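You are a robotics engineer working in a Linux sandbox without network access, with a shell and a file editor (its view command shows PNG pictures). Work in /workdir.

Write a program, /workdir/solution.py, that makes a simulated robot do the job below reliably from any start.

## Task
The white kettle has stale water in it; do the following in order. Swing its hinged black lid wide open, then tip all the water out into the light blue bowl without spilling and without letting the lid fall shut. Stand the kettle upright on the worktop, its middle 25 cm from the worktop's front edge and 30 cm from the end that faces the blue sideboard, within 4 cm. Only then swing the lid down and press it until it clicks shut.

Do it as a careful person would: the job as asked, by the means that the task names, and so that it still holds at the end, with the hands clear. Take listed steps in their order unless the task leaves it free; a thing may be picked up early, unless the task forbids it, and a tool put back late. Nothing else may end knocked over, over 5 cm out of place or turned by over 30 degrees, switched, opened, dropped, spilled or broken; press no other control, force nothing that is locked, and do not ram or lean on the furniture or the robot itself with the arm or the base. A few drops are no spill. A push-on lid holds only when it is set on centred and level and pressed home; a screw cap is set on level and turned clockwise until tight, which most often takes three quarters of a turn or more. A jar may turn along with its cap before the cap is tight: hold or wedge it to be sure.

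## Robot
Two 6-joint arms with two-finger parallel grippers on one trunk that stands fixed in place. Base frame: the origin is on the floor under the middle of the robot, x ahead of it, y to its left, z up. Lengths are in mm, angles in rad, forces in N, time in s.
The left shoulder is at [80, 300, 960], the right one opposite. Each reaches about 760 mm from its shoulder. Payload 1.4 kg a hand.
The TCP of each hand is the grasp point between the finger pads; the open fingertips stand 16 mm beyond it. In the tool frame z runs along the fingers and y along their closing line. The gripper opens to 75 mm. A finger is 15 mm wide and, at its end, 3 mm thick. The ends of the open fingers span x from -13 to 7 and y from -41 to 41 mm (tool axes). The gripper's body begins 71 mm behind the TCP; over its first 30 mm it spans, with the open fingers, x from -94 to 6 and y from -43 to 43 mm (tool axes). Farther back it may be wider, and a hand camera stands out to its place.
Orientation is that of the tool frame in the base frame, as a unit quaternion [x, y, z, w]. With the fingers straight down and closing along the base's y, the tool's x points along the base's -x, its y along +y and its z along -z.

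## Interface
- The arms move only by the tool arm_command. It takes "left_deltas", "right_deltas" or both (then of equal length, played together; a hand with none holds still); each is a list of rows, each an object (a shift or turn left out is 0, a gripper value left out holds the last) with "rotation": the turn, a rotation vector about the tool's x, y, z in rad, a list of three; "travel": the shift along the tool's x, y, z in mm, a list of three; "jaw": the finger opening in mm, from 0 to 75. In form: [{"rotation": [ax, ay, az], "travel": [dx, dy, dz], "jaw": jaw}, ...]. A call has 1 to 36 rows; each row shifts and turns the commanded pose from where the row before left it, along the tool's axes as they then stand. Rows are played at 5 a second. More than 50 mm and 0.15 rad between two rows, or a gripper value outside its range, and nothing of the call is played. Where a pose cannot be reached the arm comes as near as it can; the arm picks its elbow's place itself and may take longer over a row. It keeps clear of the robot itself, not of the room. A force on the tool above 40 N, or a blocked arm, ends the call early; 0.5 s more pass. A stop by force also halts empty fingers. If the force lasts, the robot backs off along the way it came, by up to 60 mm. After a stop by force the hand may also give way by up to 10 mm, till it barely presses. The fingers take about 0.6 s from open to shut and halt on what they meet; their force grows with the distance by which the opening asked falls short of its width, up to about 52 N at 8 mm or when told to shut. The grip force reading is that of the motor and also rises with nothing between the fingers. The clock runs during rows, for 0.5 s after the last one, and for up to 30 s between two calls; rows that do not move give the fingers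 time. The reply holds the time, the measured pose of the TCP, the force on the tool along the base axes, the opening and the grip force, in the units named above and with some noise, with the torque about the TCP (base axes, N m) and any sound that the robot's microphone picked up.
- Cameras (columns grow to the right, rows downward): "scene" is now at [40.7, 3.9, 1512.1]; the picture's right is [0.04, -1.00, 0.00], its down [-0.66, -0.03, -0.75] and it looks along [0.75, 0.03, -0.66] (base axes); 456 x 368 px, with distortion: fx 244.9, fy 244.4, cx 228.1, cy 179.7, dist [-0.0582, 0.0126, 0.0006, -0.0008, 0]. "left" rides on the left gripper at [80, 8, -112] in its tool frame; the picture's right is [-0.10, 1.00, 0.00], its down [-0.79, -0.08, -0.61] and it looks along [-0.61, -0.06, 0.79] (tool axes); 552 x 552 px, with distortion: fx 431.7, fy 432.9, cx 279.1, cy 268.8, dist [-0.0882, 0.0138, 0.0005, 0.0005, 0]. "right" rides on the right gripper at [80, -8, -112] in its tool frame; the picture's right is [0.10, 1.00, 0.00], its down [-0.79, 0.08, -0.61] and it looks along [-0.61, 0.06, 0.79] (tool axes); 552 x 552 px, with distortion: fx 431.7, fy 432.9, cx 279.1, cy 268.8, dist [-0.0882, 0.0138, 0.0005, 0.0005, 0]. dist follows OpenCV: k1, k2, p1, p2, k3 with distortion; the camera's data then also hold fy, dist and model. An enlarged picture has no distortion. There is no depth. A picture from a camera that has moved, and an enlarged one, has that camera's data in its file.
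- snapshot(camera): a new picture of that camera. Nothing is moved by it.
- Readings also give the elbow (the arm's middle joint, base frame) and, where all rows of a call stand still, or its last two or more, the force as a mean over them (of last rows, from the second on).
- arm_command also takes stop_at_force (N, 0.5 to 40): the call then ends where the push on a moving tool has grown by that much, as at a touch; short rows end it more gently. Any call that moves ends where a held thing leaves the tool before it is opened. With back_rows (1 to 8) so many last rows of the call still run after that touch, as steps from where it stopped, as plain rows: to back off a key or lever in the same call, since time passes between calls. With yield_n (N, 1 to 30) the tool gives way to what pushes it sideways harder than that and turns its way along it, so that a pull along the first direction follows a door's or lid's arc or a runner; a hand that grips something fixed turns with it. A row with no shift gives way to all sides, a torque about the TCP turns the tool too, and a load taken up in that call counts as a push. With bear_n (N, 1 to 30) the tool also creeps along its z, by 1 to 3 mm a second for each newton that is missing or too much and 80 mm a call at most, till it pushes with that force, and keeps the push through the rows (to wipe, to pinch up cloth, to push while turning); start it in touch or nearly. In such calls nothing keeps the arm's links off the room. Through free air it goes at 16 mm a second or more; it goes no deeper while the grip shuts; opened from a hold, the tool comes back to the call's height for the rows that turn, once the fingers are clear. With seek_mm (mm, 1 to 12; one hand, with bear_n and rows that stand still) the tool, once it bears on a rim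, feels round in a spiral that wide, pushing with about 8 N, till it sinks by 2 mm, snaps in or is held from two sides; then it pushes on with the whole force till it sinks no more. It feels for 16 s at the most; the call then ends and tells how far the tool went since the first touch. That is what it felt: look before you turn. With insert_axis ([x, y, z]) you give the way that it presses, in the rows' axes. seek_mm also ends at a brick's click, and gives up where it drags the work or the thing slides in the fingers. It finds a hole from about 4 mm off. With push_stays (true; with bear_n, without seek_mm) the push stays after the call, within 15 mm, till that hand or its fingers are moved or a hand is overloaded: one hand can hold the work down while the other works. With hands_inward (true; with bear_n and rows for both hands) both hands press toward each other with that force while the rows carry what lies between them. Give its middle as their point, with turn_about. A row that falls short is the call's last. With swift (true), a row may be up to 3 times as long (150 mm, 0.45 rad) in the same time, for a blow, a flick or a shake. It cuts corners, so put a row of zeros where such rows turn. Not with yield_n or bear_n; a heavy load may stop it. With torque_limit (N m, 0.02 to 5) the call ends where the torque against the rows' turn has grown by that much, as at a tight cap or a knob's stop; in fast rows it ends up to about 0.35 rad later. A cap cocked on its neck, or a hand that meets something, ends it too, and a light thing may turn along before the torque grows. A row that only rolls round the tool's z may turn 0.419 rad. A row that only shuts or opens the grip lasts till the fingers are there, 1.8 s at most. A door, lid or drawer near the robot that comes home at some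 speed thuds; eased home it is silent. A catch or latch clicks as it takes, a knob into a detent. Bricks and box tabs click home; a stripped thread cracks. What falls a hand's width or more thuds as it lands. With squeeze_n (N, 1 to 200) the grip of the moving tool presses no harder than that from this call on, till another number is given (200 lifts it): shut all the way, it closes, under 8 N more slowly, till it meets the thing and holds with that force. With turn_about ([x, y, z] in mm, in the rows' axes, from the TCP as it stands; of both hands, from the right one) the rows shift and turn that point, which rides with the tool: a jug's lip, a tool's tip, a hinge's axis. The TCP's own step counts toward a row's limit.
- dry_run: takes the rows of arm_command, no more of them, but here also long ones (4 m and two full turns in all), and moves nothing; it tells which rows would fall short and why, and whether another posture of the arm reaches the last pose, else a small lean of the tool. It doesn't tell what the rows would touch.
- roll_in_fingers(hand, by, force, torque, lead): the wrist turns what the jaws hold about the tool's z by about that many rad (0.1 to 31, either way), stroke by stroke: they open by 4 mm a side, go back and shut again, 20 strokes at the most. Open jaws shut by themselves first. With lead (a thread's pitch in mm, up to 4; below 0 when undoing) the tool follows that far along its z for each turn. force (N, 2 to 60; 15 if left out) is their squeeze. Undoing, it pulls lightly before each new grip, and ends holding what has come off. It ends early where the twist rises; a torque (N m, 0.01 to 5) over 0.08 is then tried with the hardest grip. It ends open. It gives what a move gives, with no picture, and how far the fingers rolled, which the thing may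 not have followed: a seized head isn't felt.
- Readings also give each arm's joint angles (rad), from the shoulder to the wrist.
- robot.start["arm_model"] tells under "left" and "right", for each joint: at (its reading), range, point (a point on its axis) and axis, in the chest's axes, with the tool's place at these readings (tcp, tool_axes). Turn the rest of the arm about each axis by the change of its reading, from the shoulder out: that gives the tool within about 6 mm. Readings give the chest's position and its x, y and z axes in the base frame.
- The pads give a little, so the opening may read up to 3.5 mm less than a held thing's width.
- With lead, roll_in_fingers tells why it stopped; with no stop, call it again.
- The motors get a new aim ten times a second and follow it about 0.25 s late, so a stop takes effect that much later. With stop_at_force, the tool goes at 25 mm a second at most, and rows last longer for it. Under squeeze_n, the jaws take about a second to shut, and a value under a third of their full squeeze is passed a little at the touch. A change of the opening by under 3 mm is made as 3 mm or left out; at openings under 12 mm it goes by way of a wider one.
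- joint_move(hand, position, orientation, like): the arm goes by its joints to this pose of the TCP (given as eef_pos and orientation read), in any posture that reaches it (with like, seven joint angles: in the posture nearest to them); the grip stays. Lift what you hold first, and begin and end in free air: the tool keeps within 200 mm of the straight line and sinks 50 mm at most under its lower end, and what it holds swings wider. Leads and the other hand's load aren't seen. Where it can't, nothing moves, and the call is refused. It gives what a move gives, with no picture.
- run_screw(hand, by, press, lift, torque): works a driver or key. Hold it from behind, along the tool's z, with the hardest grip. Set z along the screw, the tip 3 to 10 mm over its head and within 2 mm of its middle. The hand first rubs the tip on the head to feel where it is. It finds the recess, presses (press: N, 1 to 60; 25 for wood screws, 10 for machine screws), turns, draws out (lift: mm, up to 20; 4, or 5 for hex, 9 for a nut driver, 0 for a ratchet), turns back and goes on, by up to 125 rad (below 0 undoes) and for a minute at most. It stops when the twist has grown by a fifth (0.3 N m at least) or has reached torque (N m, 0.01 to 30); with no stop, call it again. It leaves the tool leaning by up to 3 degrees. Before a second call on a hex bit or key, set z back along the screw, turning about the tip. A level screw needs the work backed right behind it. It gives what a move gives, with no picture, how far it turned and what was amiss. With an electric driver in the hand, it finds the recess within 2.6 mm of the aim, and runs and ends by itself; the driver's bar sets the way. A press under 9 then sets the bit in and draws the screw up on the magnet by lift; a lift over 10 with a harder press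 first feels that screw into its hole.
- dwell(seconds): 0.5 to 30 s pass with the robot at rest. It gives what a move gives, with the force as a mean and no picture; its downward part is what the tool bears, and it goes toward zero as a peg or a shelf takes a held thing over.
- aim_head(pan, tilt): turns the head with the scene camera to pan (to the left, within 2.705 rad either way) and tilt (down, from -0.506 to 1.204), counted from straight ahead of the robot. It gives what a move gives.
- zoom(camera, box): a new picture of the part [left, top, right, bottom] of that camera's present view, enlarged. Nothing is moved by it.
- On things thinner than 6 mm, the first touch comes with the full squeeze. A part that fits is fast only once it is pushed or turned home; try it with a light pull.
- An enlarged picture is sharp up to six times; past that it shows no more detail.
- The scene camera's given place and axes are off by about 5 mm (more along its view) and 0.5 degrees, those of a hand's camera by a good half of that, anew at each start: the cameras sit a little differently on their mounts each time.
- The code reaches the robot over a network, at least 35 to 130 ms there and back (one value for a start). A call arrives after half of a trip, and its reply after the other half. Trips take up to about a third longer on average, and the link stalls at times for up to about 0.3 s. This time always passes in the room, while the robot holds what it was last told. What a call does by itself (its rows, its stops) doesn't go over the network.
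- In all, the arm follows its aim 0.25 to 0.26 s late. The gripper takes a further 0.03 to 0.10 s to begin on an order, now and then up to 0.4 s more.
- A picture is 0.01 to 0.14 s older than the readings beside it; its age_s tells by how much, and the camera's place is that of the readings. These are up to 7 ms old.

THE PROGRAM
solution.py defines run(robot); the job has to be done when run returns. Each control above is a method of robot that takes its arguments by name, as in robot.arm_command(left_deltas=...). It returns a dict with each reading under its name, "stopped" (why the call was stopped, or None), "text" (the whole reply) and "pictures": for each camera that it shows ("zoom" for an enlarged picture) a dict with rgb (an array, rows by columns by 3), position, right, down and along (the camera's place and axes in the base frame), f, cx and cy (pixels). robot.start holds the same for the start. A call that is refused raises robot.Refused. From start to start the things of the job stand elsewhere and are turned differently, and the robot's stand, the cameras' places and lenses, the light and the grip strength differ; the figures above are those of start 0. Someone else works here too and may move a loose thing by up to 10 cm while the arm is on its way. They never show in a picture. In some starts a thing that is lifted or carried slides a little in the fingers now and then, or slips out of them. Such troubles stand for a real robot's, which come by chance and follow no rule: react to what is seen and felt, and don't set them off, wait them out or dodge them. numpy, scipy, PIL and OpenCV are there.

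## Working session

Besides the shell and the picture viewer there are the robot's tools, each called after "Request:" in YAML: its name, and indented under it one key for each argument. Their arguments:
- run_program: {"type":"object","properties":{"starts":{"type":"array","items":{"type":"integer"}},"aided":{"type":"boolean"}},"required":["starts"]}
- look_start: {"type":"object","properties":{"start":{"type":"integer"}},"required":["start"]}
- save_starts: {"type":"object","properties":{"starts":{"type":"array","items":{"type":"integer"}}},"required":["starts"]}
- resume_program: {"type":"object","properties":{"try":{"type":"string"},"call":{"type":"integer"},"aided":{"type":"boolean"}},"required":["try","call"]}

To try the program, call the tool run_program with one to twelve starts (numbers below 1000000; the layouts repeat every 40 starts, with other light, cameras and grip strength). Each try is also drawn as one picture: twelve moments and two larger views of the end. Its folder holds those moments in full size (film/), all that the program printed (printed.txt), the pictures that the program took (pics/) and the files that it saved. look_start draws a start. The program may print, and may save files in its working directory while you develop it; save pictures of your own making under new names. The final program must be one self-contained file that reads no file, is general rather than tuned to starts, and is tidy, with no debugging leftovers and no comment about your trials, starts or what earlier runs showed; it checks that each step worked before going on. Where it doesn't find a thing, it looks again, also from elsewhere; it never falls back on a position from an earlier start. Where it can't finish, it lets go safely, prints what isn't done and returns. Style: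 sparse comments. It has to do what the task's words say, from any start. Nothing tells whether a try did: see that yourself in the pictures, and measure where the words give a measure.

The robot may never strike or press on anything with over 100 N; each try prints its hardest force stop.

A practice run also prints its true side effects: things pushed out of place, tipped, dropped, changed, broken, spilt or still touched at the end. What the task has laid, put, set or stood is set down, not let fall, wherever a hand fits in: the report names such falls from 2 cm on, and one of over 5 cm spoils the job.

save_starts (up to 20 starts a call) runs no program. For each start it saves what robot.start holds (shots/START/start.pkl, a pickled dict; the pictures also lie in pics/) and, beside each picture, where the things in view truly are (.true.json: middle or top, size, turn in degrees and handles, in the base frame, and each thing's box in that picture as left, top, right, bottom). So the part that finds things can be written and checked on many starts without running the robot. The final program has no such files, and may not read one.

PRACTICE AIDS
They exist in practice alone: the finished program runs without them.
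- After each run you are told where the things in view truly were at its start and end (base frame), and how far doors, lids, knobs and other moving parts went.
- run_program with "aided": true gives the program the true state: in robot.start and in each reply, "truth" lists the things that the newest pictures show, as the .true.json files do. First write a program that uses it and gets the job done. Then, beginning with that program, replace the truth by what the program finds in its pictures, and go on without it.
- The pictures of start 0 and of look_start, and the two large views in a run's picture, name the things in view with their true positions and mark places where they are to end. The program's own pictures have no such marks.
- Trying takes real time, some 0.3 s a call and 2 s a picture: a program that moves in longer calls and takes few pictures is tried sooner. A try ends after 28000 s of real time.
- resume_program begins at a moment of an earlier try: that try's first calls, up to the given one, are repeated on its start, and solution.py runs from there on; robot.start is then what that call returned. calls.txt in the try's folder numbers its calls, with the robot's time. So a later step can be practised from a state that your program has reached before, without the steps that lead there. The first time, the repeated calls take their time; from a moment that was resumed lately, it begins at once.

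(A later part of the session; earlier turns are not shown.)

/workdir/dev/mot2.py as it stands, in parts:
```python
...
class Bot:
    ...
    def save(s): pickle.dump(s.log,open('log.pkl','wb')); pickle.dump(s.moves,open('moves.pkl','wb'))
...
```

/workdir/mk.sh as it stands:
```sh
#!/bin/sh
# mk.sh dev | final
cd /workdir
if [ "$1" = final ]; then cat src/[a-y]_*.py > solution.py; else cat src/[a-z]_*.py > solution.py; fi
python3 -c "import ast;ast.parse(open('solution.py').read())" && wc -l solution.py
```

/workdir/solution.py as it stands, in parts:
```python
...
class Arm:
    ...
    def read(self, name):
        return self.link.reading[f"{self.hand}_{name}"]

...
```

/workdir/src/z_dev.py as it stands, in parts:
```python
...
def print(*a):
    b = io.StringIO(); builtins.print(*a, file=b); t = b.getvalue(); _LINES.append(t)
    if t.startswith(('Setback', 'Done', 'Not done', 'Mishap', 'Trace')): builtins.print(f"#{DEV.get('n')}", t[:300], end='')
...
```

```bash
cd /workdir && cat src/f_job.py; ls runs | tail -5; ls runs/036* | head -30
```

```text
# ---------------------------------------------------------------- the job

VIEWS = ((-0.12, 0.72), (0.3, 0.78), (-0.5, 0.78), (0.1, 0.6))
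NEAR_GOAL = 28.0
ON_WORKTOP = np.array([15, 15, 10, 0.012, 0.012, 0.2])
IN_HAND = np.array([7, 7, 7, 0.08, 0.08, 0.08])
BY_READING = np.array([20, 20, 20, 0.07, 0.07, 0.07])
GRIP = BAR + 25 * Z
SLIPS = [pose(rot(axis, angle * DEG), GRIP - drop * Z) @ pose(p=-GRIP) for axis, drop, angles in
         ((Z, 0, (9, 18, -9, 28, -18, -28)), (Y, 0, (-8, -16)), (Y, 25, (0, -15)),
          (X, 0, (8, -8, 16, -16, 26, -26)), (Y, 50, (0, -15, -30))) for angle in angles]


class Job:
    def __init__(self, robot):
        self.link = Link(robot)
        self.arms = {hand: Arm(self.link, hand) for hand in SIDE}
        self.scene = self.overview = self.view = self.corner = None
        self.eye_off = np.zeros(3)  # of the head's camera from its given place
        self.emptied = self.latched = False
        self.tried, self.grips = [], 0  # holds aimed at and holds made since the last step that worked

    # -- looking

    def without_robot(self, pic):
        pic = dict(pic, position=pic["position"] + self.eye_off)
        for arm in self.arms.values():
            centres, radii = arm_balls(arm.hand, arm.pose)
            hide(pic, centres, radii + 4)
        return pic

    def turn_head(self, view):
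        if view != self.view:
            self.link("aim_head", pan=view[0], tilt=view[1])
        self.view = view
        self.overview = self.without_robot(self.link("snapshot", camera="scene")["pictures"]["scene"])

    def close_up(self, point, size):
        height, width = self.overview["rgb"].shape[:2]
        depth = (point - self.overview["position"]) @ self.overview["along"]
        half = np.minimum(self.overview["f"] * size / depth * np.array([1.24, 1]), [width / 2, height / 2])
        middle = np.clip(project(self.overview, point), half, [width, height] - half)
        box = np.r_[middle - half, middle + half].round().astype(int).tolist()
        return self.without_robot(self.link("zoom", camera="scene", box=box)["pictures"]["zoom"])

    def places(self):
        return move(self.corner, flat_grid(range(40, 420, 8), range(-950, -30, 8)) - TOP * Z)

    def grounded(self, K):
        """Slides the head's camera along its line of sight till the kettle it saw stands on the worktop."""
        eye = self.overview["position"]
        ray = move(K, 100 * Z) - eye
        slide = ray * (TOP - K[2, 3]) / ray[2]
        if abs(self.eye_off + slide).max() < 25:
            self.eye_off, self.overview["position"] = self.eye_off + slide, eye + slide
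            self.corner = shifted(self.corner, slide + (self.corner[:3, 3] - eye) * slide[2] / (eye[2] - TOP))
        return standing(*(K[:3, 3] + slide)[:2], yaw_of(K))

    def find_kettle(self):
        """The standing kettle's pose and its lid's angle (the lid rests only shut or wide open), or None."""
        for spot in kettle_spots(self.overview, self.places()):
            pic = self.close_up(spot + 140 * Z, 200)
            share, _, K = best_fit(fit_kettle(pic, K, lid, ON_WORKTOP, K[:3, 3]) for K, lid in guess_kettle(pic, spot)[:5])
            if share > 0.52:
                raised = fit_kettle(pic, K, OPEN, ON_WORKTOP, K[:3, 3]).lid_share > 0.33
                return self.grounded(K), OPEN * raised
        return None

    def look(self):
        """Finds the worktop, the bowl and the kettle, if need be with the head turned elsewhere."""
        bowl = kettle = None
        for view in VIEWS:
            self.turn_head(view)
            if self.corner is None:
                corner, score = find_worktop(self.overview)
                if score < 0.3:
                    continue
                self.corner = corner
            kettle = kettle or self.find_kettle()
            if bowl is None:
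                place, score = find_bowl(self.overview, self.places())
                bowl = place if score > 0.3 else None
            if bowl is not None and kettle:
                self.scene = Scene(self.corner, bowl, *kettle, list(self.tried))
                if view != VIEWS[0]:
                    self.turn_head(VIEWS[0])
                return
        raise Setback("the worktop, the bowl or the upright kettle is not to be seen")

    def watch(self, arm, spread=IN_HAND, search=15):
        """Sees how the kettle sits in the hand and whether its lid has fallen; tells if it was seen."""
        K, lid, tcp = arm.kettle, self.scene.lid, arm.pose[:3, 3]
        pic = self.close_up(move(K, 130 * Z + 20 * X), 220)
        fit = fit_kettle(pic, K, lid, spread, tcp, search)
        if lid and fit.lid_share < 0.25:
            fallen = fit_kettle(pic, K, 0, spread, tcp, search)
            if fallen.share > max(fit.share + 0.1, 0.5):
                fit, self.scene.lid = fallen, 0
        for slip in SLIPS:
            if fit.share > 0.55 or spread is not IN_HAND:
                break
            fit = best_fit([fit, fit_kettle(pic, K @ slip, self.scene.lid, IN_HAND, tcp, search)])
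        if fit.share > 0.4:
            arm.hold(fit.kettle)
        return fit.share > 0.4

    def watch_bowl(self, arm):
        """Sees where the bowl is now, beside or under the held kettle; tells if it was seen."""
        pic = self.close_up(self.scene.bowl + 40 * Z, 240)
        hide(pic, move(arm.kettle, KETTLE_BALLS[:, :3]), KETTLE_BALLS[:, 3] + 14)
        place, score = find_bowl(pic, flat_grid(*(np.arange(-160, 161, 8) + c for c in self.scene.bowl[:2])))
        if score > 0.25:
            self.scene.bowl = place
        return score > 0.25

    def sight(self, arm, K, *doubts):
        """The standing kettle's pose as the arm reads it, by the hand's camera and a guess."""
        self.link("snapshot", camera=arm.hand)
        pic, knob = arm.picture(), move(K, KNOB)
        ray = unit(knob - pic["position"])
        for doubt in doubts:
            fit = best_fit(fit_kettle(pic, shifted(K, ray * doubt * off), self.scene.lid, BY_READING * doubt, knob, int(51 * doubt))
                           for off in (0, -14, 14))
            if fit.share > 0.45:
                return fit.kettle
        raise Setback("the kettle does not show where it was expected")

    # -- taking and leaving

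    def travel(self, arm, T, jaw=None):
        for stage in self.scene.plan_travel(arm.hand, arm.aim, T) if self.scene else [T]:
            arm.glide(by_joints(arm.hand, arm.aim, stage), pace=1.6, jaw=jaw, trim=np.zeros(6))

    def take(self, arm, grasp, squeeze=200, above=0.0):
        """Closes in by the hand's camera and grips; gives the kettle's pose for this arm's readings."""
        far, near = STAND_OFFS
        seen = self.scene.kettle
        self.tried.append(seen @ grasp)
        self.travel(arm, backed(seen @ grasp, far), jaw=75)
        K = self.sight(arm, seen, 1)
        arm.way_in = far - near
        for _ in range(3):
            arm.go(backed(K @ grasp, near) @ pose(p=-above / 2 * X))
            K, before = self.sight(arm, K, 0.45, 1), K
            if gap(K @ grasp, before @ grasp)[0] < 12:
                break
        aside = np.linalg.norm((move(K, KNOB) - move(seen, KNOB))[:2])
        if gap(K, seen)[1] > 12 * DEG or aside > 30 and len(self.tried) == 1:
            raise Setback("the kettle has been moved")
        # A wrist that is askew of its reading sees the way to go askew as well.
        axes, target, tcp = blend(K, seen, 0.7)[:3, :3], K @ grasp, arm.pose[:3, 3]
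        target[:3, 3] = tcp + axes @ K[:3, :3].T @ (target[:3, 3] - tcp)
        arm.way_in = far
        self.grips += 1
        arm.go(target @ pose(p=(-above, 0, -45)), jaw=JAW, pace=0.7)
        arm.go(target, pace=0.4, trim=arm.corrected(0.9)[1])
        if gap(arm.pose, arm.aim)[0] > 14:
            raise Setback("the fingers met something on their way in")
        arm.jaws(0, squeeze_n=squeeze)
        if abs(arm.read("gripper_width") - THICK) > 4.5:
            raise Setback("the fingers missed their hold")
        return pose(axes, target[:3, 3] - axes @ grasp[:3, 3])

    def take_knob(self, arm, grasp, squeeze):
        """Comes down to the knob at a slant, so low as to brush the lid; after a miss at another height."""
        lower = (4, 7, 1, 10)[self.grips % 4] - 3 * bool(self.scene.lid)
        return self.take(arm, swing(self.scene.lid) @ grasp @ pose(p=lower * X), squeeze, above=6 + max(lower, 0))

    def withdraw(self, arm):
        """Stands down what the hand carries, lets go and parks the arm out of the view."""
        if gap(arm.aim, arm.park)[0] < 1:
            return
        if arm.grasp is not None and arm.holds():
            self.stand_down(arm, self.scene.plan_set_down(arm.hand, arm.grasp))
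        if arm.read("gripper_width") < JAW - 8:
            arm.let_go()
        way_out, arm.way_in = arm.way_in, 0
        if way_out:
            arm.go(backed(arm.aim, way_out))
        elif arm.aim[2, 2] < -0.9:
            arm.go(pose(pointing(0, 70 * DEG), arm_foot(arm.hand) + (190, -30 * SIDE[arm.hand], 90)), pace=2)
        self.travel(arm, arm.park)
        arm.step()

    def take_up(self, arm, grasp):
        self.take(arm, grasp)
        arm.hold(self.scene.kettle)
        if not self.watch(arm, ON_WORKTOP, 30):
            arm.let_go()
            raise Setback("the kettle is not to be seen in the hand")
        K = self.scene.kettle = standing(*arm.kettle[:2, 3], yaw_of(arm.kettle))
        arm.bear(straight(arm.aim, shifted(arm.aim, LOW / 2 * Z)), load=0.95 if self.emptied else 1.1)
        self.bring(arm, shifted(K, LOW * Z), pace=0.25)
        self.watch(arm)

    def bring(self, arm, K, pace=1.0, point=np.zeros(3)):
        """Moves the held kettle straight to a pose."""
        arm.carry(straight(arm.aimed_kettle, K, point), pace)

    def ferry(self, arm, K):
        """Moves the held kettle a long way, and sees on the way how it sits in the hand."""
        way = straight(arm.aimed_kettle, K)
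        legs = int(length_of(way) / 12) + 1
        for leg in range(legs):
            if leg:
                self.watch(arm)
            self.bring(arm, way((leg + 1) / legs))

    def stand_down(self, arm, K):
        """Brings the held kettle over a stand, above the bowl if it is high, and lowers it onto it."""
        if arm.kettle[2, 3] > TOP + 2.5 * LOW:
            self.ferry(arm, self.scene.over(arm.hand, K, arm.grasp))
        for height in (LOW + 5, LOW / 2):
            self.watch(arm)
            self.bring(arm, shifted(K, height * Z), pace=0.6)
        self.watch(arm)
        arm.bear(straight(arm.aim, shifted(K, -2 * Z) @ arm.grasp), pace=0.5, load=0.0)
        self.scene.kettle = K
        arm.let_go()

    # -- the steps

    def twist(self, hand, grasp, route):
        """One stroke that turns and slides the kettle on the worktop, held by its knob."""
        arm = self.arms[hand]
        top, held = move(self.take_knob(arm, grasp, 200), KNOB[2] * Z), arm.aim
        steps = np.c_[route[:, :3, 3] - route[0, :3, 3], np.unwrap([yaw_of(T) for T in route]) - yaw_of(route[0])]

        def stroke(u):
            *shift, turn = (np.interp(u, np.linspace(0, 1, len(steps)), column) for column in steps.T)
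            return pose(rot(Z, turn), top + shift - rot(Z, turn) @ top) @ held

        arm.glide(stroke, pace=0.8)
        self.scene.kettle = route[-1]
        arm.let_go()

    def carry(self, *stands):
        hand, grasp, K = self.scene.plan_carry(*stands)
        self.latched = False
        self.take_up(self.arms[hand], grasp)
        self.stand_down(self.arms[hand], K)

    def make_ready(self):
        """Turns or moves the kettle till its lid and its handle are in easy reach."""
        stroke = not self.scene.lid and self.scene.plan_twist()
        if stroke:
            self.twist(*stroke)
        else:
            self.carry(*self.scene.handier_stands())

    def swing_lid(self, *angles):
        """Takes the lid by its knob and swings it to one angle after the other; gives the arm, still holding."""
        hand, grasp, _ = LID_GRASPS[np.argmax(self.scene.lid_marks(self.scene.kettle))]
        arm, angles = self.arms[hand], (self.scene.lid, *angles)
        K = self.take_knob(arm, grasp, 25)
        held = np.linalg.inv(K @ swing(angles[0])) @ arm.aim
        for start, end in zip(angles, angles[1:]):
            arm.clicked = False
            arm.glide(lambda u: K @ swing(start + (end - start) * u) @ held, pace=0.8)
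            if not arm.holds():
                raise Setback("the knob has slipped from the fingers")
            self.scene.lid = np.clip(end, 0, OPEN)
        return arm

    def open_lid(self):
        self.swing_lid(OPEN + 7 * DEG).let_go()

    def shut_lid(self):
        arm = self.swing_lid(2 * DEG) if self.scene.lid else self.swing_lid(25 * DEG, 2 * DEG)
        arm.load_at = np.zeros(3)
        for press in (0.3, 0.5):
            arm.go(arm.aim, load=-press)
            if arm.clicked:
                break
        self.latched = arm.clicked
        arm.let_go()
        if not self.latched:
            raise Setback("the lid did not click")

    def tip(self, arm, bowl, stance, to):
        """Tips the held kettle from one stance to the next, and on the way takes off what it is out of its pose."""
        first = pouring(bowl, stance)
        onto = straight(arm.aimed_kettle, first, LIP)
        arm.carry(lambda u: onto(u) @ np.linalg.inv(first) @ pouring(bowl, stance + (to - stance) * u), 1.1)
        return to

    def tip_out(self, arm):
        """Empties the kettle and tips it back; tips it back at once where the bowl has moved away."""
        scene, bowl, stages = self.scene, self.scene.bowl, range(len(TILTS))
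        stance, _ = scene.plan_stance(bowl, arm.grasp, np.array([wrap(yaw_of(arm.kettle) + np.pi), 0, 40, 0]), stages)
        self.ferry(arm, pouring(bowl, stance))
        try:
            for i in stages[1:]:
                dry = TILTS[i] < 65 * DEG
                if not self.watch(arm) and dry:
                    raise Setback("the kettle is not to be seen in the hand")
                if not scene.lid:
                    raise Setback("the lid has fallen shut")
                if TILTS[i] < 90 * DEG and not self.watch_bowl(arm) and dry:
                    raise Setback("the bowl is not to be seen")
                if np.linalg.norm(scene.bowl - bowl) > 20:
                    return
                to, mark = scene.plan_stance(bowl, arm.grasp, stance, stages[i:])
                if mark < -0.1:
                    raise Setback("the arm cannot tip the kettle further with this hold")
                stance = self.tip(arm, bowl, stance, to)
            time.sleep(5)
            self.watch(arm)
            self.emptied = tilt_of(arm.kettle) > 102 * DEG
        finally:
            back = [i for i in (6, 4, 2, 0) if TILTS[i] < stance[3]]
            while back and arm.holds():
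                stance = self.tip(arm, bowl, stance, scene.plan_stance(bowl, arm.grasp, stance, back)[0])
                self.watch(arm)
                back.pop(0)

    def pour(self):
        arm, scene = self.arms["right"], self.scene
        self.take_up(arm, POUR_GRASP)
        self.bring(arm, scene.over("right", scene.kettle, arm.grasp))
        for _ in range(3):
            self.watch(arm)
            self.tip_out(arm)
            if self.emptied:
                break
        self.stand_down(arm, scene.plan_set_down("right", arm.grasp))

    def next_step(self):
        """The step that is due by what was last seen, or None when all is done."""
        scene = self.scene
        if not self.emptied:
            if scene.ready_mark(scene.kettle) < 0.35:
                return self.make_ready
            return self.pour if scene.lid else self.open_lid
        if self.latched and not scene.lid and scene.off_goal(scene.kettle) < NEAR_GOAL + 5:
            return None
        if scene.off_goal(scene.kettle) > NEAR_GOAL or scene.lid_marks(scene.kettle).max() < 0:
            return lambda: self.carry(*scene.goal_stands())
        return self.shut_lid


def run(robot):
    job, setbacks = Job(robot), 0
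    for turn in range(30):
        try:
            for arm in job.arms.values():
                job.withdraw(arm)
            if setbacks > 9 or turn > 25:
                break
            job.look()
            step = job.next_step()
            if step is None:
                print("Done: the kettle is empty, stands on its place, and its lid has clicked shut.")
                return
            step()
            job.tried, job.grips = [], 0
        except Setback as setback:
            setbacks += 1
            print(f"Setback: {setback}.")
    print("Not done:", "standing the kettle on its place and shutting the lid." if job.emptied else
          "emptying the kettle, standing it on its place and shutting the lid.")
036_start2011
036_start2013
036_start2014
036_start2017
036_start2021
runs/036_start2000:
calls.txt
dev.txt
film
film.png
log.pkl
pics
printed.txt
solution.py

runs/036_start2001:
calls.txt
dev.txt
film
film.png
log.pkl
pics
printed.txt
solution.py

runs/036_start2002:
calls.txt
dev.txt
film
film.png
log.pkl
pics
printed.txt
solution.py
```

View /workdir/runs/036_start2003/film.png

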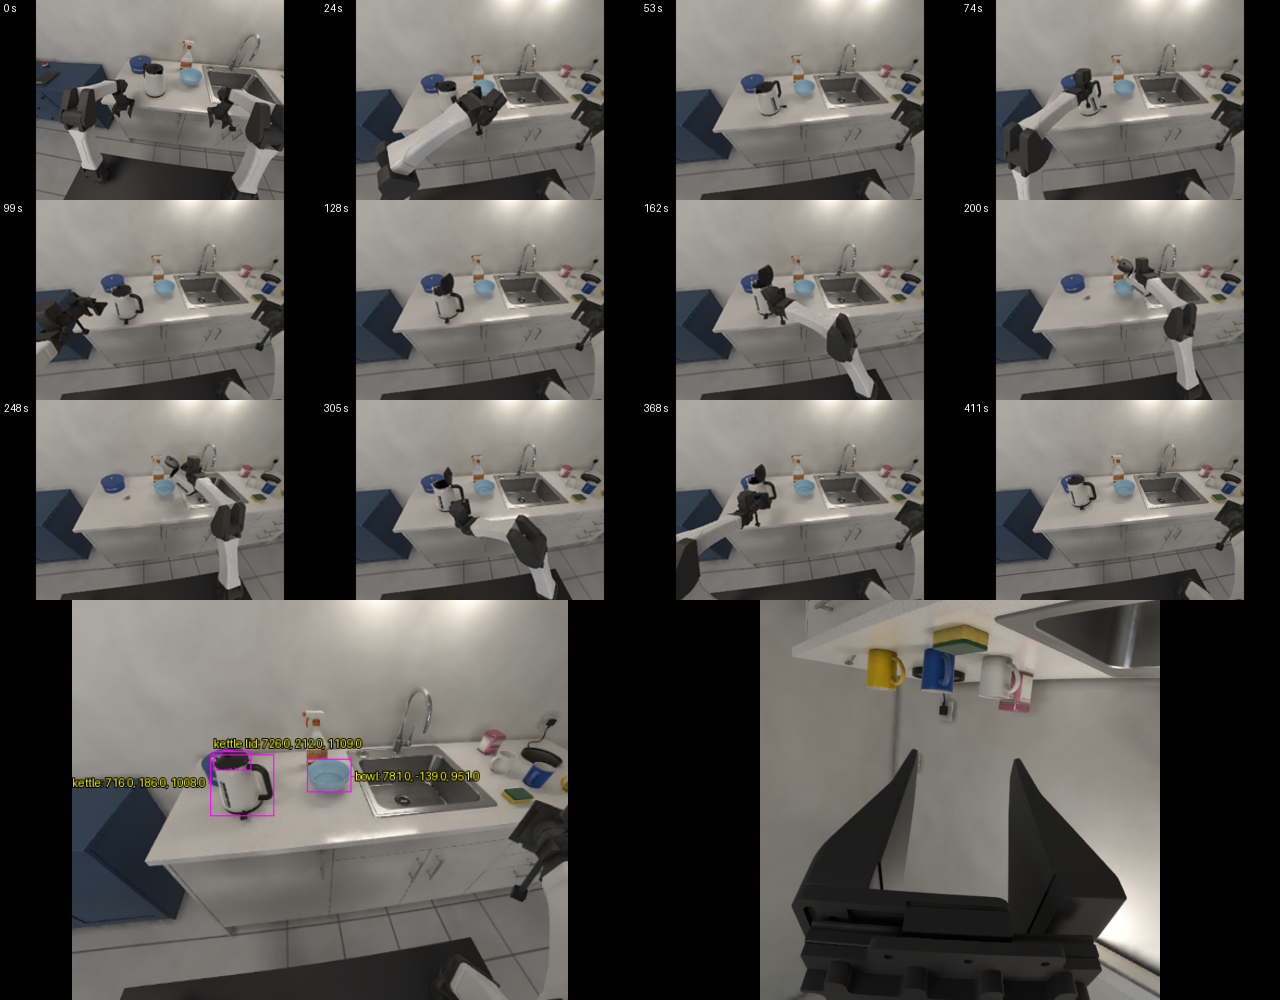

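```bash
cd /workdir && cat runs/036_start2003/printed.txt; cat dev/sum.sh; cat dev/planmc.py; cat dev/perturb.py; cat dev/score.py
```

```text
#340 Done: the kettle is empty, stands on its place, and its lid has clicked shut.
#!/bin/sh
# sum.sh RUN : steps of all starts of a run
for d in /workdir/runs/$1_*; do echo "== $(basename $d)"; grep -E 'Setback|Done|Not done|Trace|^LOOK|^[A-Z_]+ ' $d/dev.txt | grep -v -E '^TAKE_UP|^Done' | sed 's/shares \[\([0-9.]*\)[^]]*\]/sh \1/; s/ t0)/)/g; s/,0 y/ y/g; s/goal \[[^]]*\] //' | cut -c1-130; grep '| z' $d/dev.txt | sed 's/.*| //' | python3 -c "
import sys,re
R=[dict(re.findall(r'([a-z]+)(-?[0-9.]+)',l)) for l in sys.stdin]
P=[r for r in R if float(r['t'])>20]
if P: print('  pour: max tilt',max(float(r['t']) for r in P),'min lid',min(float(r['lid']) for r in P),'beta',P[0]['b'],'->',P[-1]['b'],'pitch',P[0]['p'],'->',P[-1]['p'],'lean at 75..95',[r['ln'] for r in P if 75<=float(r['t'])<=95][::6])
"; done
exec(open('/workdir/dev/plancheck.py').read().split('for s,l in L.items():')[0])
rng=np.random.default_rng(int(sys.argv[2])); bad=0; n=0
for s,l in list(L.items())*2:
    W=pose(p=(430 if l['W'][0,3]<455 else 480, fix.get(s,round((l['W'][1,3]-5)/50)*50),TOP))
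    while True:
        d=rng.uniform(50,100)*level(np.array(rng.uniform(0,2*np.pi))); K=l['K']; B=np.r_[l['B'][:2],TOP]
        if sys.argv[1]=='k': K=shifted(K,d)
        else: B=B+d
        sc=Scene(W,B,K,0.0,[]); b=B-W[:3,3]; k=K[:3,3]-W[:3,3]
        if k[0]>70 and k[1]<-70 and b[0]>60 and b[1]>-720 and np.linalg.norm((move(K,KETTLE_BALLS[:,:3])-B)[:,:2],axis=1).min()>110: break
    out=f"{s} K{show(sc.kettle)} B{B[:2].round()} g{sc.goal[:2]} |"; ws=[]; n+=1
    try:
        for i in range(8):
            m=sc.ready_mark(sc.kettle)
            if m>0.35: break
            p=sc.plan_twist()
            if p: h,g,route=p; sc.kettle=route[-1]; out+=f" {h[0]}{len(route)}->{show(sc.kettle)}"
            else: h,g,K=sc.plan_carry(*sc.handier_stands()); w=way(sc,h,shifted(sc.kettle,LOW*Z),shifted(K,LOW*Z),g); ws.append(w); out+=f" CARRY {h[0]}{show(K)} w{w:.1f}"; sc.kettle=K
        else: raise Setback('never ready')
        sc.lid=OPEN; g=POUR_GRASP; H=sc.over('right',sc.kettle,g); st=np.array([wrap(yaw_of(H)+np.pi),0,40,0]); S=[];M=[]
        for i in range(len(TILTS)):
            st,m=sc.plan_stance(sc.bowl,g,st,range(i,len(TILTS))); S.append(st); M.append(m)
        S=np.array(S); P=pouring(sc.bowl,S[0]); rm=sc.room(move(pouring(sc.bowl,S),KETTLE_BALLS[:,:3]),KETTLE_BALLS[:,3]).min()
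        ws+=[way(sc,'right',shifted(sc.kettle,LOW*Z),H,g),way(sc,'right',H,P,g),min(M),rm]; out+=f" pour {np.round(ws[-4:],1)} a{S[4::2,2]}"
        sc.kettle=sc.plan_set_down('right',g); H=sc.over('right',sc.kettle,g)
        ws+=[way(sc,'right',P,H,g),way(sc,'right',shifted(sc.kettle,LOW*Z),H,g)]; out+=f" down {show(sc.kettle)} {np.round(ws[-2:],1)}"
        if sc.off_goal(sc.kettle)>25:
            h,g,K=sc.plan_carry(*sc.goal_stands()); w=way(sc,h,shifted(sc.kettle,LOW*Z),shifted(K,LOW*Z),g); ws.append(w); sc.kettle=K; out+=f" {h[0]} {show(K)} w{w:.1f}"
        if min(ws)<-0.1: raise Setback('low mark')
    except Setback as e: bad+=1; print(out,'!!',e,flush=True)
print(bad,'of',n)


# ---- emulated displacements: the program's belief is shifted, as if the thing had been moved after the look
_PR = dict(rng=None, done=set())
_take0, _pour0 = Job.take, Job.pour
def _shift(self):
    if _PR['rng'] is None: _PR['rng'] = np.random.default_rng(int(self.link.robot.start['pictures']['scene']['rgb'].sum()) % 99991)
    return _PR['rng'].uniform(35, 100) * level(np.array(_PR['rng'].uniform(0, 2 * np.pi)))
def _take(self, arm, grasp, squeeze=200, above=0.0):
    kind = (squeeze, above > 0, bool(self.scene.lid), arm.hand)
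    if kind not in _PR['done']:
        _PR['done'].add(kind); d = _shift(self)
        if self.scene.grasp_mark(arm.hand, shifted(self.scene.kettle, d) @ grasp) > 0:
            self.scene.kettle = shifted(self.scene.kettle, d); print('PERTURB kettle', d.round(), kind)
    return _take0(self, arm, grasp, squeeze, above)
def _pour(self):
    d = _shift(self); self.scene.bowl = self.scene.bowl + d; print('PERTURB bowl', d.round())
    return _pour0(self)
Job.take, Job.pour = _take, _pour
import sys,re,numpy as np,pickle
# usage: score.py START:lidx,lidy:midx,midy ...
L=pickle.load(open('/workdir/dev/layouts.pkl','rb')); fix={2:450,3:450,8:450,20:450,25:450,28:450,31:450,33:450,36:450,38:400}
G={s:np.array([680 if l['W'][0,3]<455 else 730,fix.get(s,round((l['W'][1,3]-5)/50)*50)-300]) for s,l in L.items()}
if len(sys.argv)==1: print({s:g.tolist() for s,g in G.items()})
for a in sys.argv[1:]:
    s,l,m=a.split(':'); l,m=(np.array(x.split(','),float) for x in (l,m)); ax=l-3/28*(m-l); g=G[int(s)%40]
    print(s,'goal',g,'axis off %.0f, box middle off %.0f'%(np.linalg.norm(ax-g),np.linalg.norm(m-g)))
```

```bash
cd /workdir && ls runs/036_start2003/film && python3 -c "
from PIL import Image
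import glob
fs=sorted(glob.glob('runs/036_start2003/film/*'))
ims=[Image.open(f) for f in fs]
print([i.size for i in ims])
W=Image.new('RGB',(1500,800))
for k,i in enumerate((0,2,5,7,8,11)):
    im=ims[i]; w,h=im.size
    W.paste(im.crop((int(w*.15),int(h*.25),int(w*.65),int(h*.7))).resize((500,400),Image.LANCZOS),((k%3)*500,(k//3)*400))
W.save('view/film2003.png')"
```

```text
00_0s.png
01_24s.png
02_53s.png
03_74s.png
04_99s.png
05_128s.png
06_162s.png
07_200s.png
08_248s.png
09_305s.png
10_368s.png
11_411s.png
[(640, 400), (640, 400), (640, 400), (640, 400), (640, 400), (640, 400), (640, 400), (640, 400), (640, 400), (640, 400), (640, 400), (640, 400)]
```

View /workdir/view/film2003.png

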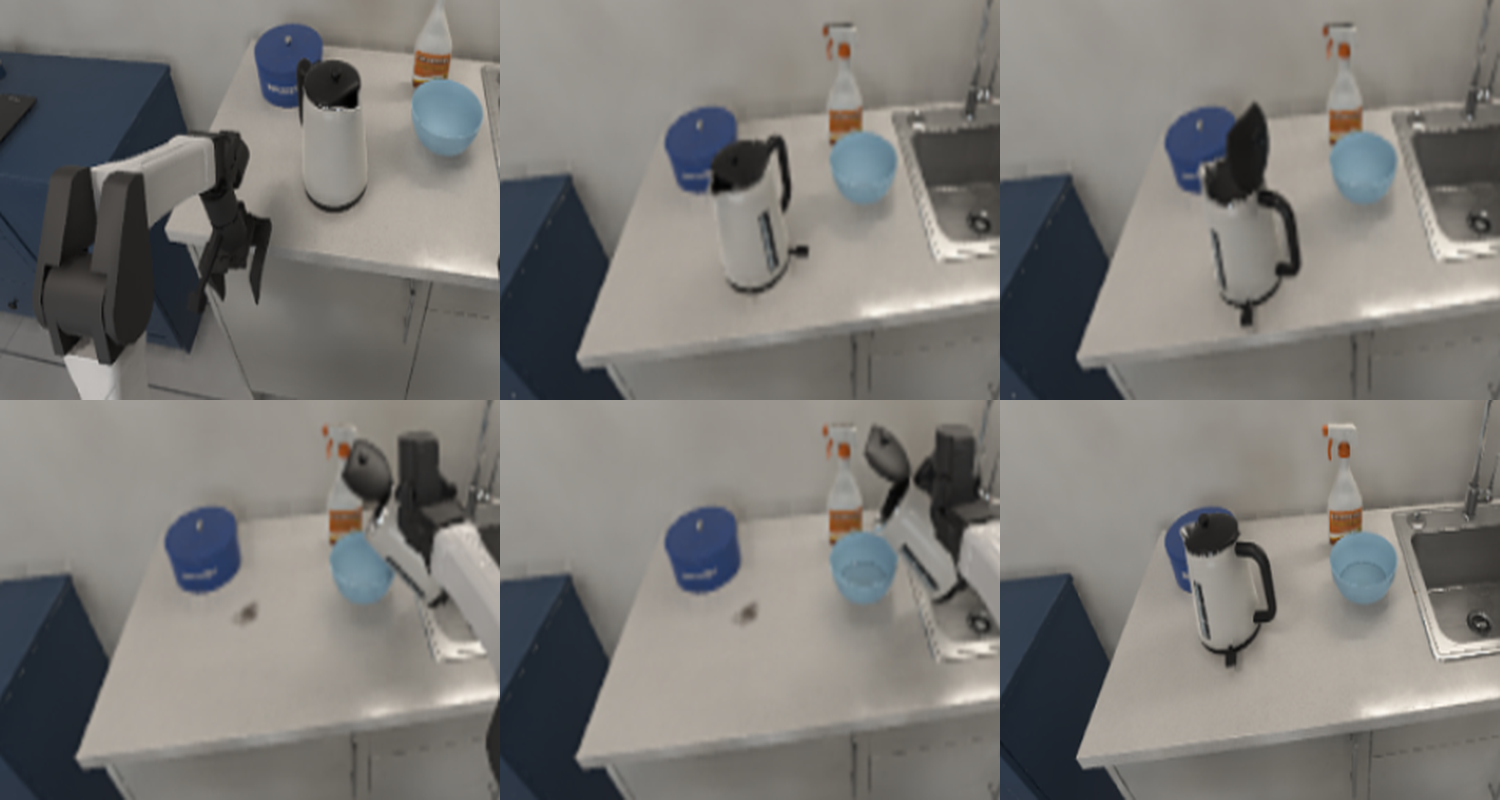

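```bash
cd /workdir && ./mk.sh final && (python3 -m pyflakes solution.py 2>&1 | head; grep -nE "open\(|pickle|truth|print\(" solution.py; python3 - <<'E'
import ast,re
src=open('solution.py').read(); t=ast.parse(src)
names=set()
for n in ast.walk(t):
    if isinstance(n,(ast.FunctionDef,ast.ClassDef)): names.add(n.name)
for n in t.body:
    if isinstance(n,ast.Assign):
        for x in ast.walk(n.targets[0]):
            if isinstance(x,ast.Name): names.add(x.id)
print([n for n in names if len(re.findall(r'\b'+n+r'\b',src))<2])
print(max(len(l) for l in src.splitlines()))
E
)
```

```text
1273 solution.py
python3.13: No module named pyflakes
1265:                print("Done: the kettle is empty, stands on its place, and its lid has clicked shut.")
1271:            print(f"Setback: {setback}.")
1272:    print("Not done:", "standing the kettle on its place and shutting the lid." if job.emptied else
['__call__', 'run']
132
```

Request:
run_program:
  starts: [3005,3008,3010,3012,3015,3016,3018,3019,3020,3022,3030,3036]
  aided: false

```text
start 3005: the program ran to its end; ended at 435 s after 372 calls; force stops 0; side effects: none; picture: runs/037_start3005/film.png
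truly, at the start (base frame, mm): kettle lid middle [627.0, 121.0, 1109.0], turned to -0.0 degrees (shut 0.0, open 82.0); kettle middle [599.0, 122.0, 1008.0], turned -180.0 degrees; bowl middle [661.0, -86.0, 951.0], turned -20.0 degrees; kettle switch middle [575.0, 219.0, 932.0], turned to -0.0 degrees (shut 0.0, open 14.0); sink counter cupboard door middle [477.0, 128.0, 515.0], turned to 0.0 degrees (shut 0.0, open 94.0)
truly, at the end (base frame, mm): kettle lid middle [687.0, 164.0, 1109.0], turned to -0.0 degrees (shut 0.0, open 82.0); kettle middle [678.0, 138.0, 1008.0], turned -107.0 degrees; bowl middle [688.0, -152.0, 951.0], turned -20.0 degrees; left sink counter worktop top [738.0, 73.0, 910.0], turned -90.0 degrees
truly, parts that move: kettle lid turns from 0 (shut) to 82 (open) degrees: -0 at the start, -0 to 82 on the way, -0 at the end; kettle switch turns from 0 (shut) to 14 (open) degrees: -0 at the start, -0 to -0 on the way, 0 at the end; sink counter cupboard door turns from 0 (shut) to 94 (open) degrees: 0 at the start, 0 to 0 on the way, 0 at the end; spray bottle trigger turns from 0 (shut) to 20 (open) degrees: -0 at the start, -0 to -0 on the way, -0 at the end; tap spout turns from 0 (shut) to 60 (open) degrees: 0 at the start, 0 to 0 on the way, 0 at the end; tap lever turns from 0 (shut) to 40 (open) degrees: -0 at the start, -0 to -0 on the way, -0 at the end
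Done: the kettle is empty, stands on its place, and its lid has clicked shut.

start 3008: the program ran to its end; ended at 426 s after 353 calls; force stops 0; side effects: none; picture: runs/037_start3008/film.png
truly, at the start (base frame, mm): kettle lid middle [648.0, 181.0, 1109.0], turned to -0.0 degrees (shut 0.0, open 82.0); kettle middle [654.0, 209.0, 1008.0], turned 80.0 degrees; bowl middle [654.0, -160.0, 951.0], turned -162.0 degrees; left sink counter worktop top [788.0, 73.0, 910.0], turned -90.0 degrees; sink counter cupboard door middle [527.0, 128.0, 515.0], turned to 0.0 degrees (shut 0.0, open 94.0)
truly, at the end (base frame, mm): kettle lid middle [728.0, 162.0, 1109.0], turned to -0.0 degrees (shut 0.0, open 82.0); kettle middle [718.0, 136.0, 1008.0], turned -109.0 degrees; bowl middle [654.0, -160.0, 951.0], turned -162.0 degrees; left sink counter worktop top [788.0, 73.0, 910.0], turned -90.0 degrees
truly, parts that move: kettle lid turns from 0 (shut) to 82 (open) degrees: -0 at the start, -0 to 82 on the way, -0 at the end; sink counter cupboard door turns from 0 (shut) to 94 (open) degrees: 0 at the start, 0 to 0 on the way, 0 at the end; spray bottle trigger turns from 0 (shut) to 20 (open) degrees: -0 at the start, -0 to -0 on the way, -0 at the end; kettle switch turns from 0 (shut) to 14 (open) degrees: 0 at the start, 0 to 0 on the way, 0 at the end; tap spout turns from 0 (shut) to 60 (open) degrees: 0 at the start, 0 to 0 on the way, 0 at the end
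Done: the kettle is empty, stands on its place, and its lid has clicked shut.

start 3010: the program ran to its end; ended at 431 s after 403 calls; force stops 0; side effects: none; picture: runs/037_start3010/film.png
truly, at the start (base frame, mm): kettle lid middle [716.0, 110.0, 1109.0], turned to -0.0 degrees (shut 0.0, open 82.0); kettle middle [688.0, 107.0, 1008.0], turned -174.0 degrees; bowl middle [585.0, -252.0, 951.0], turned 106.0 degrees; kettle switch middle [653.0, 201.0, 932.0], turned to -0.0 degrees (shut 0.0, open 14.0); sink counter cupboard door middle [527.0, 128.0, 515.0], turned to 0.0 degrees (shut 0.0, open 94.0)
truly, at the end (base frame, mm): kettle lid middle [730.0, 160.0, 1109.0], turned to -0.0 degrees (shut 0.0, open 82.0); kettle middle [720.0, 134.0, 1008.0], turned -111.0 degrees; bowl middle [585.0, -252.0, 951.0], turned 106.0 degrees; left sink counter worktop top [788.0, 73.0, 910.0], turned -90.0 degrees
truly, parts that move: kettle lid turns from 0 (shut) to 82 (open) degrees: -0 at the start, -0 to 82 on the way, -0 at the end; kettle switch turns from 0 (shut) to 14 (open) degrees: -0 at the start, -0 to -0 on the way, 0 at the end; sink counter cupboard door turns from 0 (shut) to 94 (open) degrees: 0 at the start, 0 to 0 on the way, 0 at the end; spray bottle trigger turns from 0 (shut) to 20 (open) degrees: -0 at the start, -0 to -0 on the way, -0 at the end; tap spout turns from 0 (shut) to 60 (open) degrees: 0 at the start, 0 to 0 on the way, 0 at the end
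Done: the kettle is empty, stands on its place, and its lid has clicked shut.

start 3012: the program ran to its end; ended at 395 s after 341 calls; force stops 0; side effects: none; picture: runs/037_start3012/film.png
truly, at the start (base frame, mm): kettle lid middle [586.0, 135.0, 1109.0], turned to -0.0 degrees (shut 0.0, open 82.0); kettle middle [563.0, 119.0, 1008.0], turned -145.0 degrees; bowl middle [564.0, -171.0, 951.0], turned -65.0 degrees; left sink counter worktop top [738.0, 73.0, 910.0], turned -90.0 degrees; kettle switch middle [488.0, 185.0, 932.0], turned to -0.0 degrees (shut 0.0, open 14.0); sink counter cupboard door middle [477.0, 128.0, 515.0], turned to 0.0 degrees (shut 0.0, open 94.0)
truly, at the end (base frame, mm): kettle lid middle [683.0, 159.0, 1109.0], turned to -0.0 degrees (shut 0.0, open 82.0); kettle middle [674.0, 133.0, 1008.0], turned -108.0 degrees; bowl middle [564.0, -170.0, 951.0], turned -65.0 degrees; left sink counter worktop top [738.0, 73.0, 910.0], turned -90.0 degrees
truly, parts that move: kettle lid turns from 0 (shut) to 82 (open) degrees: -0 at the start, -0 to 82 on the way, -0 at the end; kettle switch turns from 0 (shut) to 14 (open) degrees: -0 at the start, -0 to -0 on the way, 0 at the end; sink counter cupboard door turns from 0 (shut) to 94 (open) degrees: 0 at the start, 0 to 0 on the way, 0 at the end; spray bottle trigger turns from 0 (shut) to 20 (open) degrees: -0 at the start, -0 to -0 on the way, -0 at the end; tap spout turns from 0 (shut) to 60 (open) degrees: 0 at the start, 0 to 0 on the way, 0 at the end
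Setback: the kettle has been moved.
Done: the kettle is empty, stands on its place, and its lid has clicked shut.

start 3015: the program ran to its end; ended at 378 s after 341 calls; force stops 0; side effects: none; picture: runs/037_start3015/film.png
truly, at the start (base frame, mm): kettle lid middle [636.0, 236.0, 1109.0], turned to -0.0 degrees (shut 0.0, open 82.0); kettle middle [608.0, 231.0, 1008.0], turned -169.0 degrees; bowl middle [629.0, -177.0, 951.0], turned 128.0 degrees; left sink counter worktop top [738.0, 73.0, 910.0], turned -90.0 degrees; kettle switch middle [566.0, 321.0, 932.0], turned to -0.0 degrees (shut 0.0, open 14.0); sink counter cupboard door middle [477.0, 128.0, 515.0], turned to 0.0 degrees (shut 0.0, open 94.0)
truly, at the end (base frame, mm): kettle lid middle [684.0, 166.0, 1109.0], turned to -0.0 degrees (shut 0.0, open 82.0); kettle middle [674.0, 140.0, 1008.0], turned -109.0 degrees; bowl middle [629.0, -177.0, 951.0], turned 128.0 degrees; left sink counter worktop top [738.0, 73.0, 910.0], turned -90.0 degrees
truly, parts that move: kettle lid turns from 0 (shut) to 82 (open) degrees: -0 at the start, -0 to 82 on the way, -0 at the end; kettle switch turns from 0 (shut) to 14 (open) degrees: -0 at the start, -0 to -0 on the way, 0 at the end; sink counter cupboard door turns from 0 (shut) to 94 (open) degrees: 0 at the start, 0 to 0 on the way, 0 at the end; spray bottle trigger turns from 0 (shut) to 20 (open) degrees: -0 at the start, -0 to -0 on the way, -0 at the end; tap spout turns from 0 (shut) to 60 (open) degrees: 0 at the start, 0 to 0 on the way, 0 at the end; tap lever turns from 0 (shut) to 40 (open) degrees: -0 at the start, -0 to -0 on the way, -0 at the end
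Done: the kettle is empty, stands on its place, and its lid has clicked shut.

start 3016: the program ran to its end; ended at 441 s after 367 calls; force stops 0; side effects: none; picture: runs/037_start3016/film.png
truly, at the start (base frame, mm): kettle lid middle [565.0, 162.0, 1109.0], turned to -0.0 degrees (shut 0.0, open 82.0); kettle middle [548.0, 184.0, 1008.0], turned 130.0 degrees; bowl middle [643.0, -137.0, 951.0], turned 19.0 degrees; left sink counter worktop top [738.0, 73.0, 910.0], turned -90.0 degrees; kettle switch middle [606.0, 265.0, 932.0], turned to -0.0 degrees (shut 0.0, open 14.0); sink counter cupboard door middle [477.0, 128.0, 515.0], turned to 0.0 degrees (shut 0.0, open 94.0)
truly, at the end (base frame, mm): kettle lid middle [691.0, 159.0, 1109.0], turned to -0.0 degrees (shut 0.0, open 82.0); kettle middle [686.0, 132.0, 1008.0], turned -100.0 degrees; bowl middle [643.0, -137.0, 951.0], turned 19.0 degrees
truly, parts that move: kettle lid turns from 0 (shut) to 82 (open) degrees: -0 at the start, -0 to 82 on the way, -0 at the end; kettle switch turns from 0 (shut) to 14 (open) degrees: -0 at the start, -0 to -0 on the way, 0 at the end; sink counter cupboard door turns from 0 (shut) to 94 (open) degrees: 0 at the start, 0 to 0 on the way, 0 at the end; spray bottle trigger turns from 0 (shut) to 20 (open) degrees: -0 at the start, -0 to -0 on the way, -0 at the end; tap spout turns from 0 (shut) to 60 (open) degrees: 0 at the start, 0 to 0 on the way, 0 at the end; tap lever turns from 0 (shut) to 40 (open) degrees: -0 at the start, -0 to -0 on the way, -0 at the end
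Done: the kettle is empty, stands on its place, and its lid has clicked shut.

start 3018: the program ran to its end; ended at 384 s after 301 calls; force stops 0; side effects: none; picture: runs/037_start3018/film.png
truly, at the start (base frame, mm): kettle lid middle [585.0, 62.0, 1109.0], turned to -0.0 degrees (shut 0.0, open 82.0); kettle middle [587.0, 90.0, 1008.0], turned 86.0 degrees; bowl middle [731.0, -218.0, 951.0], turned -89.0 degrees; left sink counter worktop top [738.0, -27.0, 910.0], turned -90.0 degrees
truly, at the end (base frame, mm): kettle lid middle [686.0, 62.0, 1109.0], turned to -0.0 degrees (shut 0.0, open 82.0); kettle middle [676.0, 36.0, 1008.0], turned -109.0 degrees; bowl middle [731.0, -218.0, 951.0], turned -89.0 degrees; left sink counter worktop top [738.0, -27.0, 910.0], turned -90.0 degrees
truly, parts that move: kettle lid turns from 0 (shut) to 82 (open) degrees: -0 at the start, -0 to 82 on the way, -0 at the end; spray bottle trigger turns from 0 (shut) to 20 (open) degrees: -0 at the start, -0 to -0 on the way, -0 at the end; kettle switch turns from 0 (shut) to 14 (open) degrees: 0 at the start, 0 to 0 on the way, 0 at the end; tap spout turns from 0 (shut) to 60 (open) degrees: 0 at the start, 0 to 0 on the way, 0 at the end
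Done: the kettle is empty, stands on its place, and its lid has clicked shut.

start 3019: the program ran to its end; ended at 293 s after 259 calls; force stops 0; side effects: none; picture: runs/037_start3019/film.png
truly, at the start (base frame, mm): kettle lid middle [635.0, 137.0, 1109.0], turned to -0.0 degrees (shut 0.0, open 82.0); kettle middle [607.0, 135.0, 1008.0], turned -174.0 degrees; bowl middle [561.0, -128.0, 951.0], turned -94.0 degrees; left sink counter worktop top [738.0, 23.0, 910.0], turned -90.0 degrees; kettle switch middle [573.0, 228.0, 932.0], turned to -0.0 degrees (shut 0.0, open 14.0)
truly, at the end (base frame, mm): kettle lid middle [694.0, 116.0, 1109.0], turned to -0.0 degrees (shut 0.0, open 82.0); kettle middle [683.0, 90.0, 1008.0], turned -110.0 degrees; bowl middle [561.0, -128.0, 951.0], turned -94.0 degrees; left sink counter worktop top [738.0, 23.0, 910.0], turned -90.0 degrees
truly, parts that move: kettle lid turns from 0 (shut) to 82 (open) degrees: -0 at the start, -0 to 82 on the way, -0 at the end; kettle switch turns from 0 (shut) to 14 (open) degrees: -0 at the start, -0 to -0 on the way, -0 at the end; spray bottle trigger turns from 0 (shut) to 20 (open) degrees: -0 at the start, -0 to -0 on the way, -0 at the end; tap spout turns from 0 (shut) to 60 (open) degrees: 0 at the start, 0 to 0 on the way, 0 at the end
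Done: the kettle is empty, stands on its place, and its lid has clicked shut.

start 3020: the program ran to its end; ended at 429 s after 358 calls; force stops 0; side effects: none; picture: runs/037_start3020/film.png
truly, at the start (base frame, mm): kettle lid middle [661.0, 121.0, 1109.0], turned to -0.0 degrees (shut 0.0, open 82.0); kettle middle [675.0, 146.0, 1008.0], turned 62.0 degrees; bowl middle [740.0, -222.0, 951.0], turned 49.0 degrees; sink counter cupboard door middle [527.0, 128.0, 515.0], turned to 0.0 degrees (shut 0.0, open 94.0)
truly, at the end (base frame, mm): kettle lid middle [730.0, 162.0, 1109.0], turned to -0.0 degrees (shut 0.0, open 82.0); kettle middle [721.0, 135.0, 1008.0], turned -108.0 degrees; bowl middle [740.0, -222.0, 951.0], turned 49.0 degrees; left sink counter worktop top [788.0, 73.0, 910.0], turned -90.0 degrees
truly, parts that move: kettle lid turns from 0 (shut) to 82 (open) degrees: -0 at the start, -0 to 82 on the way, -0 at the end; sink counter cupboard door turns from 0 (shut) to 94 (open) degrees: 0 at the start, 0 to 0 on the way, 0 at the end; spray bottle trigger turns from 0 (shut) to 20 (open) degrees: -0 at the start, -0 to -0 on the way, -0 at the end; kettle switch turns from 0 (shut) to 14 (open) degrees: 0 at the start, 0 to 0 on the way, 0 at the end; tap spout turns from 0 (shut) to 60 (open) degrees: 0 at the start, 0 to 0 on the way, 0 at the end
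Done: the kettle is empty, stands on its place, and its lid has clicked shut.

start 3022: the program ran to its end; ended at 316 s after 278 calls; force stops 0; side effects: none; picture: runs/037_start3022/film.png
truly, at the start (base frame, mm): kettle lid middle [615.0, 179.0, 1109.0], turned to -0.0 degrees (shut 0.0, open 82.0); kettle middle [643.0, 175.0, 1008.0], turned -8.0 degrees; bowl middle [662.0, -234.0, 951.0], turned -52.0 degrees; left sink counter worktop top [738.0, -27.0, 910.0], turned -90.0 degrees; kettle switch middle [653.0, 76.0, 932.0], turned to -0.0 degrees (shut 0.0, open 14.0)
truly, at the end (base frame, mm): kettle lid middle [687.0, 62.0, 1109.0], turned to -0.0 degrees (shut 0.0, open 82.0); kettle middle [677.0, 36.0, 1008.0], turned -109.0 degrees; bowl middle [662.0, -234.0, 951.0], turned -52.0 degrees; left sink counter worktop top [738.0, -27.0, 910.0], turned -90.0 degrees
truly, parts that move: kettle lid turns from 0 (shut) to 82 (open) degrees: -0 at the start, -0 to 82 on the way, -0 at the end; kettle switch turns from 0 (shut) to 14 (open) degrees: -0 at the start, -0 to -0 on the way, 0 at the end; spray bottle trigger turns from 0 (shut) to 20 (open) degrees: -0 at the start, -0 to -0 on the way, -0 at the end; tap spout turns from 0 (shut) to 60 (open) degrees: 0 at the start, 0 to 0 on the way, 0 at the end
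Done: the kettle is empty, stands on its place, and its lid has clicked shut.

start 3030: the program ran to its end; ended at 369 s after 343 calls; force stops 0; side effects: none; picture: runs/037_start3030/film.png
truly, at the start (base frame, mm): kettle lid middle [608.0, 152.0, 1109.0], turned to -0.0 degrees (shut 0.0, open 82.0); kettle middle [588.0, 132.0, 1008.0], turned -134.0 degrees; bowl middle [566.0, -222.0, 951.0], turned -59.0 degrees; left sink counter worktop top [738.0, 73.0, 910.0], turned -90.0 degrees; kettle switch middle [502.0, 181.0, 932.0], turned to -0.0 degrees (shut 0.0, open 14.0); sink counter cupboard door middle [477.0, 128.0, 515.0], turned to 0.0 degrees (shut 0.0, open 94.0)
truly, at the end (base frame, mm): kettle lid middle [682.0, 162.0, 1109.0], turned to -0.0 degrees (shut 0.0, open 82.0); kettle middle [673.0, 136.0, 1008.0], turned -109.0 degrees; bowl middle [566.0, -222.0, 951.0], turned -59.0 degrees; left sink counter worktop top [738.0, 73.0, 910.0], turned -90.0 degrees
truly, parts that move: kettle lid turns from 0 (shut) to 82 (open) degrees: -0 at the start, -0 to 82 on the way, -0 at the end; kettle switch turns from 0 (shut) to 14 (open) degrees: -0 at the start, -0 to -0 on the way, 0 at the end; sink counter cupboard door turns from 0 (shut) to 94 (open) degrees: 0 at the start, 0 to 0 on the way, 0 at the end; spray bottle trigger turns from 0 (shut) to 20 (open) degrees: -0 at the start, -0 to -0 on the way, -0 at the end; tap spout turns from 0 (shut) to 60 (open) degrees: 0 at the start, 0 to 0 on the way, 0 at the end; tap lever turns from 0 (shut) to 40 (open) degrees: -0 at the start, -0 to -0 on the way, -0 at the end
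Done: the kettle is empty, stands on its place, and its lid has clicked shut.

start 3036: the program ran to its end; ended at 481 s after 372 calls; force stops 0; side effects: none; picture: runs/037_start3036/film.png
truly, at the start (base frame, mm): kettle lid middle [654.0, 112.0, 1109.0], turned to -0.0 degrees (shut 0.0, open 82.0); kettle middle [634.0, 132.0, 1008.0], turned 136.0 degrees; bowl middle [774.0, -199.0, 951.0], turned 93.0 degrees; kettle switch middle [683.0, 218.0, 932.0], turned to -0.0 degrees (shut 0.0, open 14.0); sink counter cupboard door middle [527.0, 178.0, 515.0], turned to 0.0 degrees (shut 0.0, open 94.0)
truly, at the end (base frame, mm): kettle lid middle [732.0, 211.0, 1109.0], turned to -0.0 degrees (shut 0.0, open 82.0); kettle middle [722.0, 185.0, 1008.0], turned -111.0 degrees; bowl middle [774.0, -199.0, 951.0], turned 93.0 degrees
truly, parts that move: kettle lid turns from 0 (shut) to 82 (open) degrees: -0 at the start, -0 to 82 on the way, -0 at the end; kettle switch turns from 0 (shut) to 14 (open) degrees: -0 at the start, -0 to -0 on the way, -0 at the end; sink counter cupboard door turns from 0 (shut) to 94 (open) degrees: 0 at the start, 0 to 0 on the way, 0 at the end; spray bottle trigger turns from 0 (shut) to 20 (open) degrees: -0 at the start, -0 to -0 on the way, -0 at the end; tap spout turns from 0 (shut) to 60 (open) degrees: 0 at the start, 0 to 0 on the way, 0 at the end
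Done: the kettle is empty, stands on its place, and its lid has clicked shut.
```

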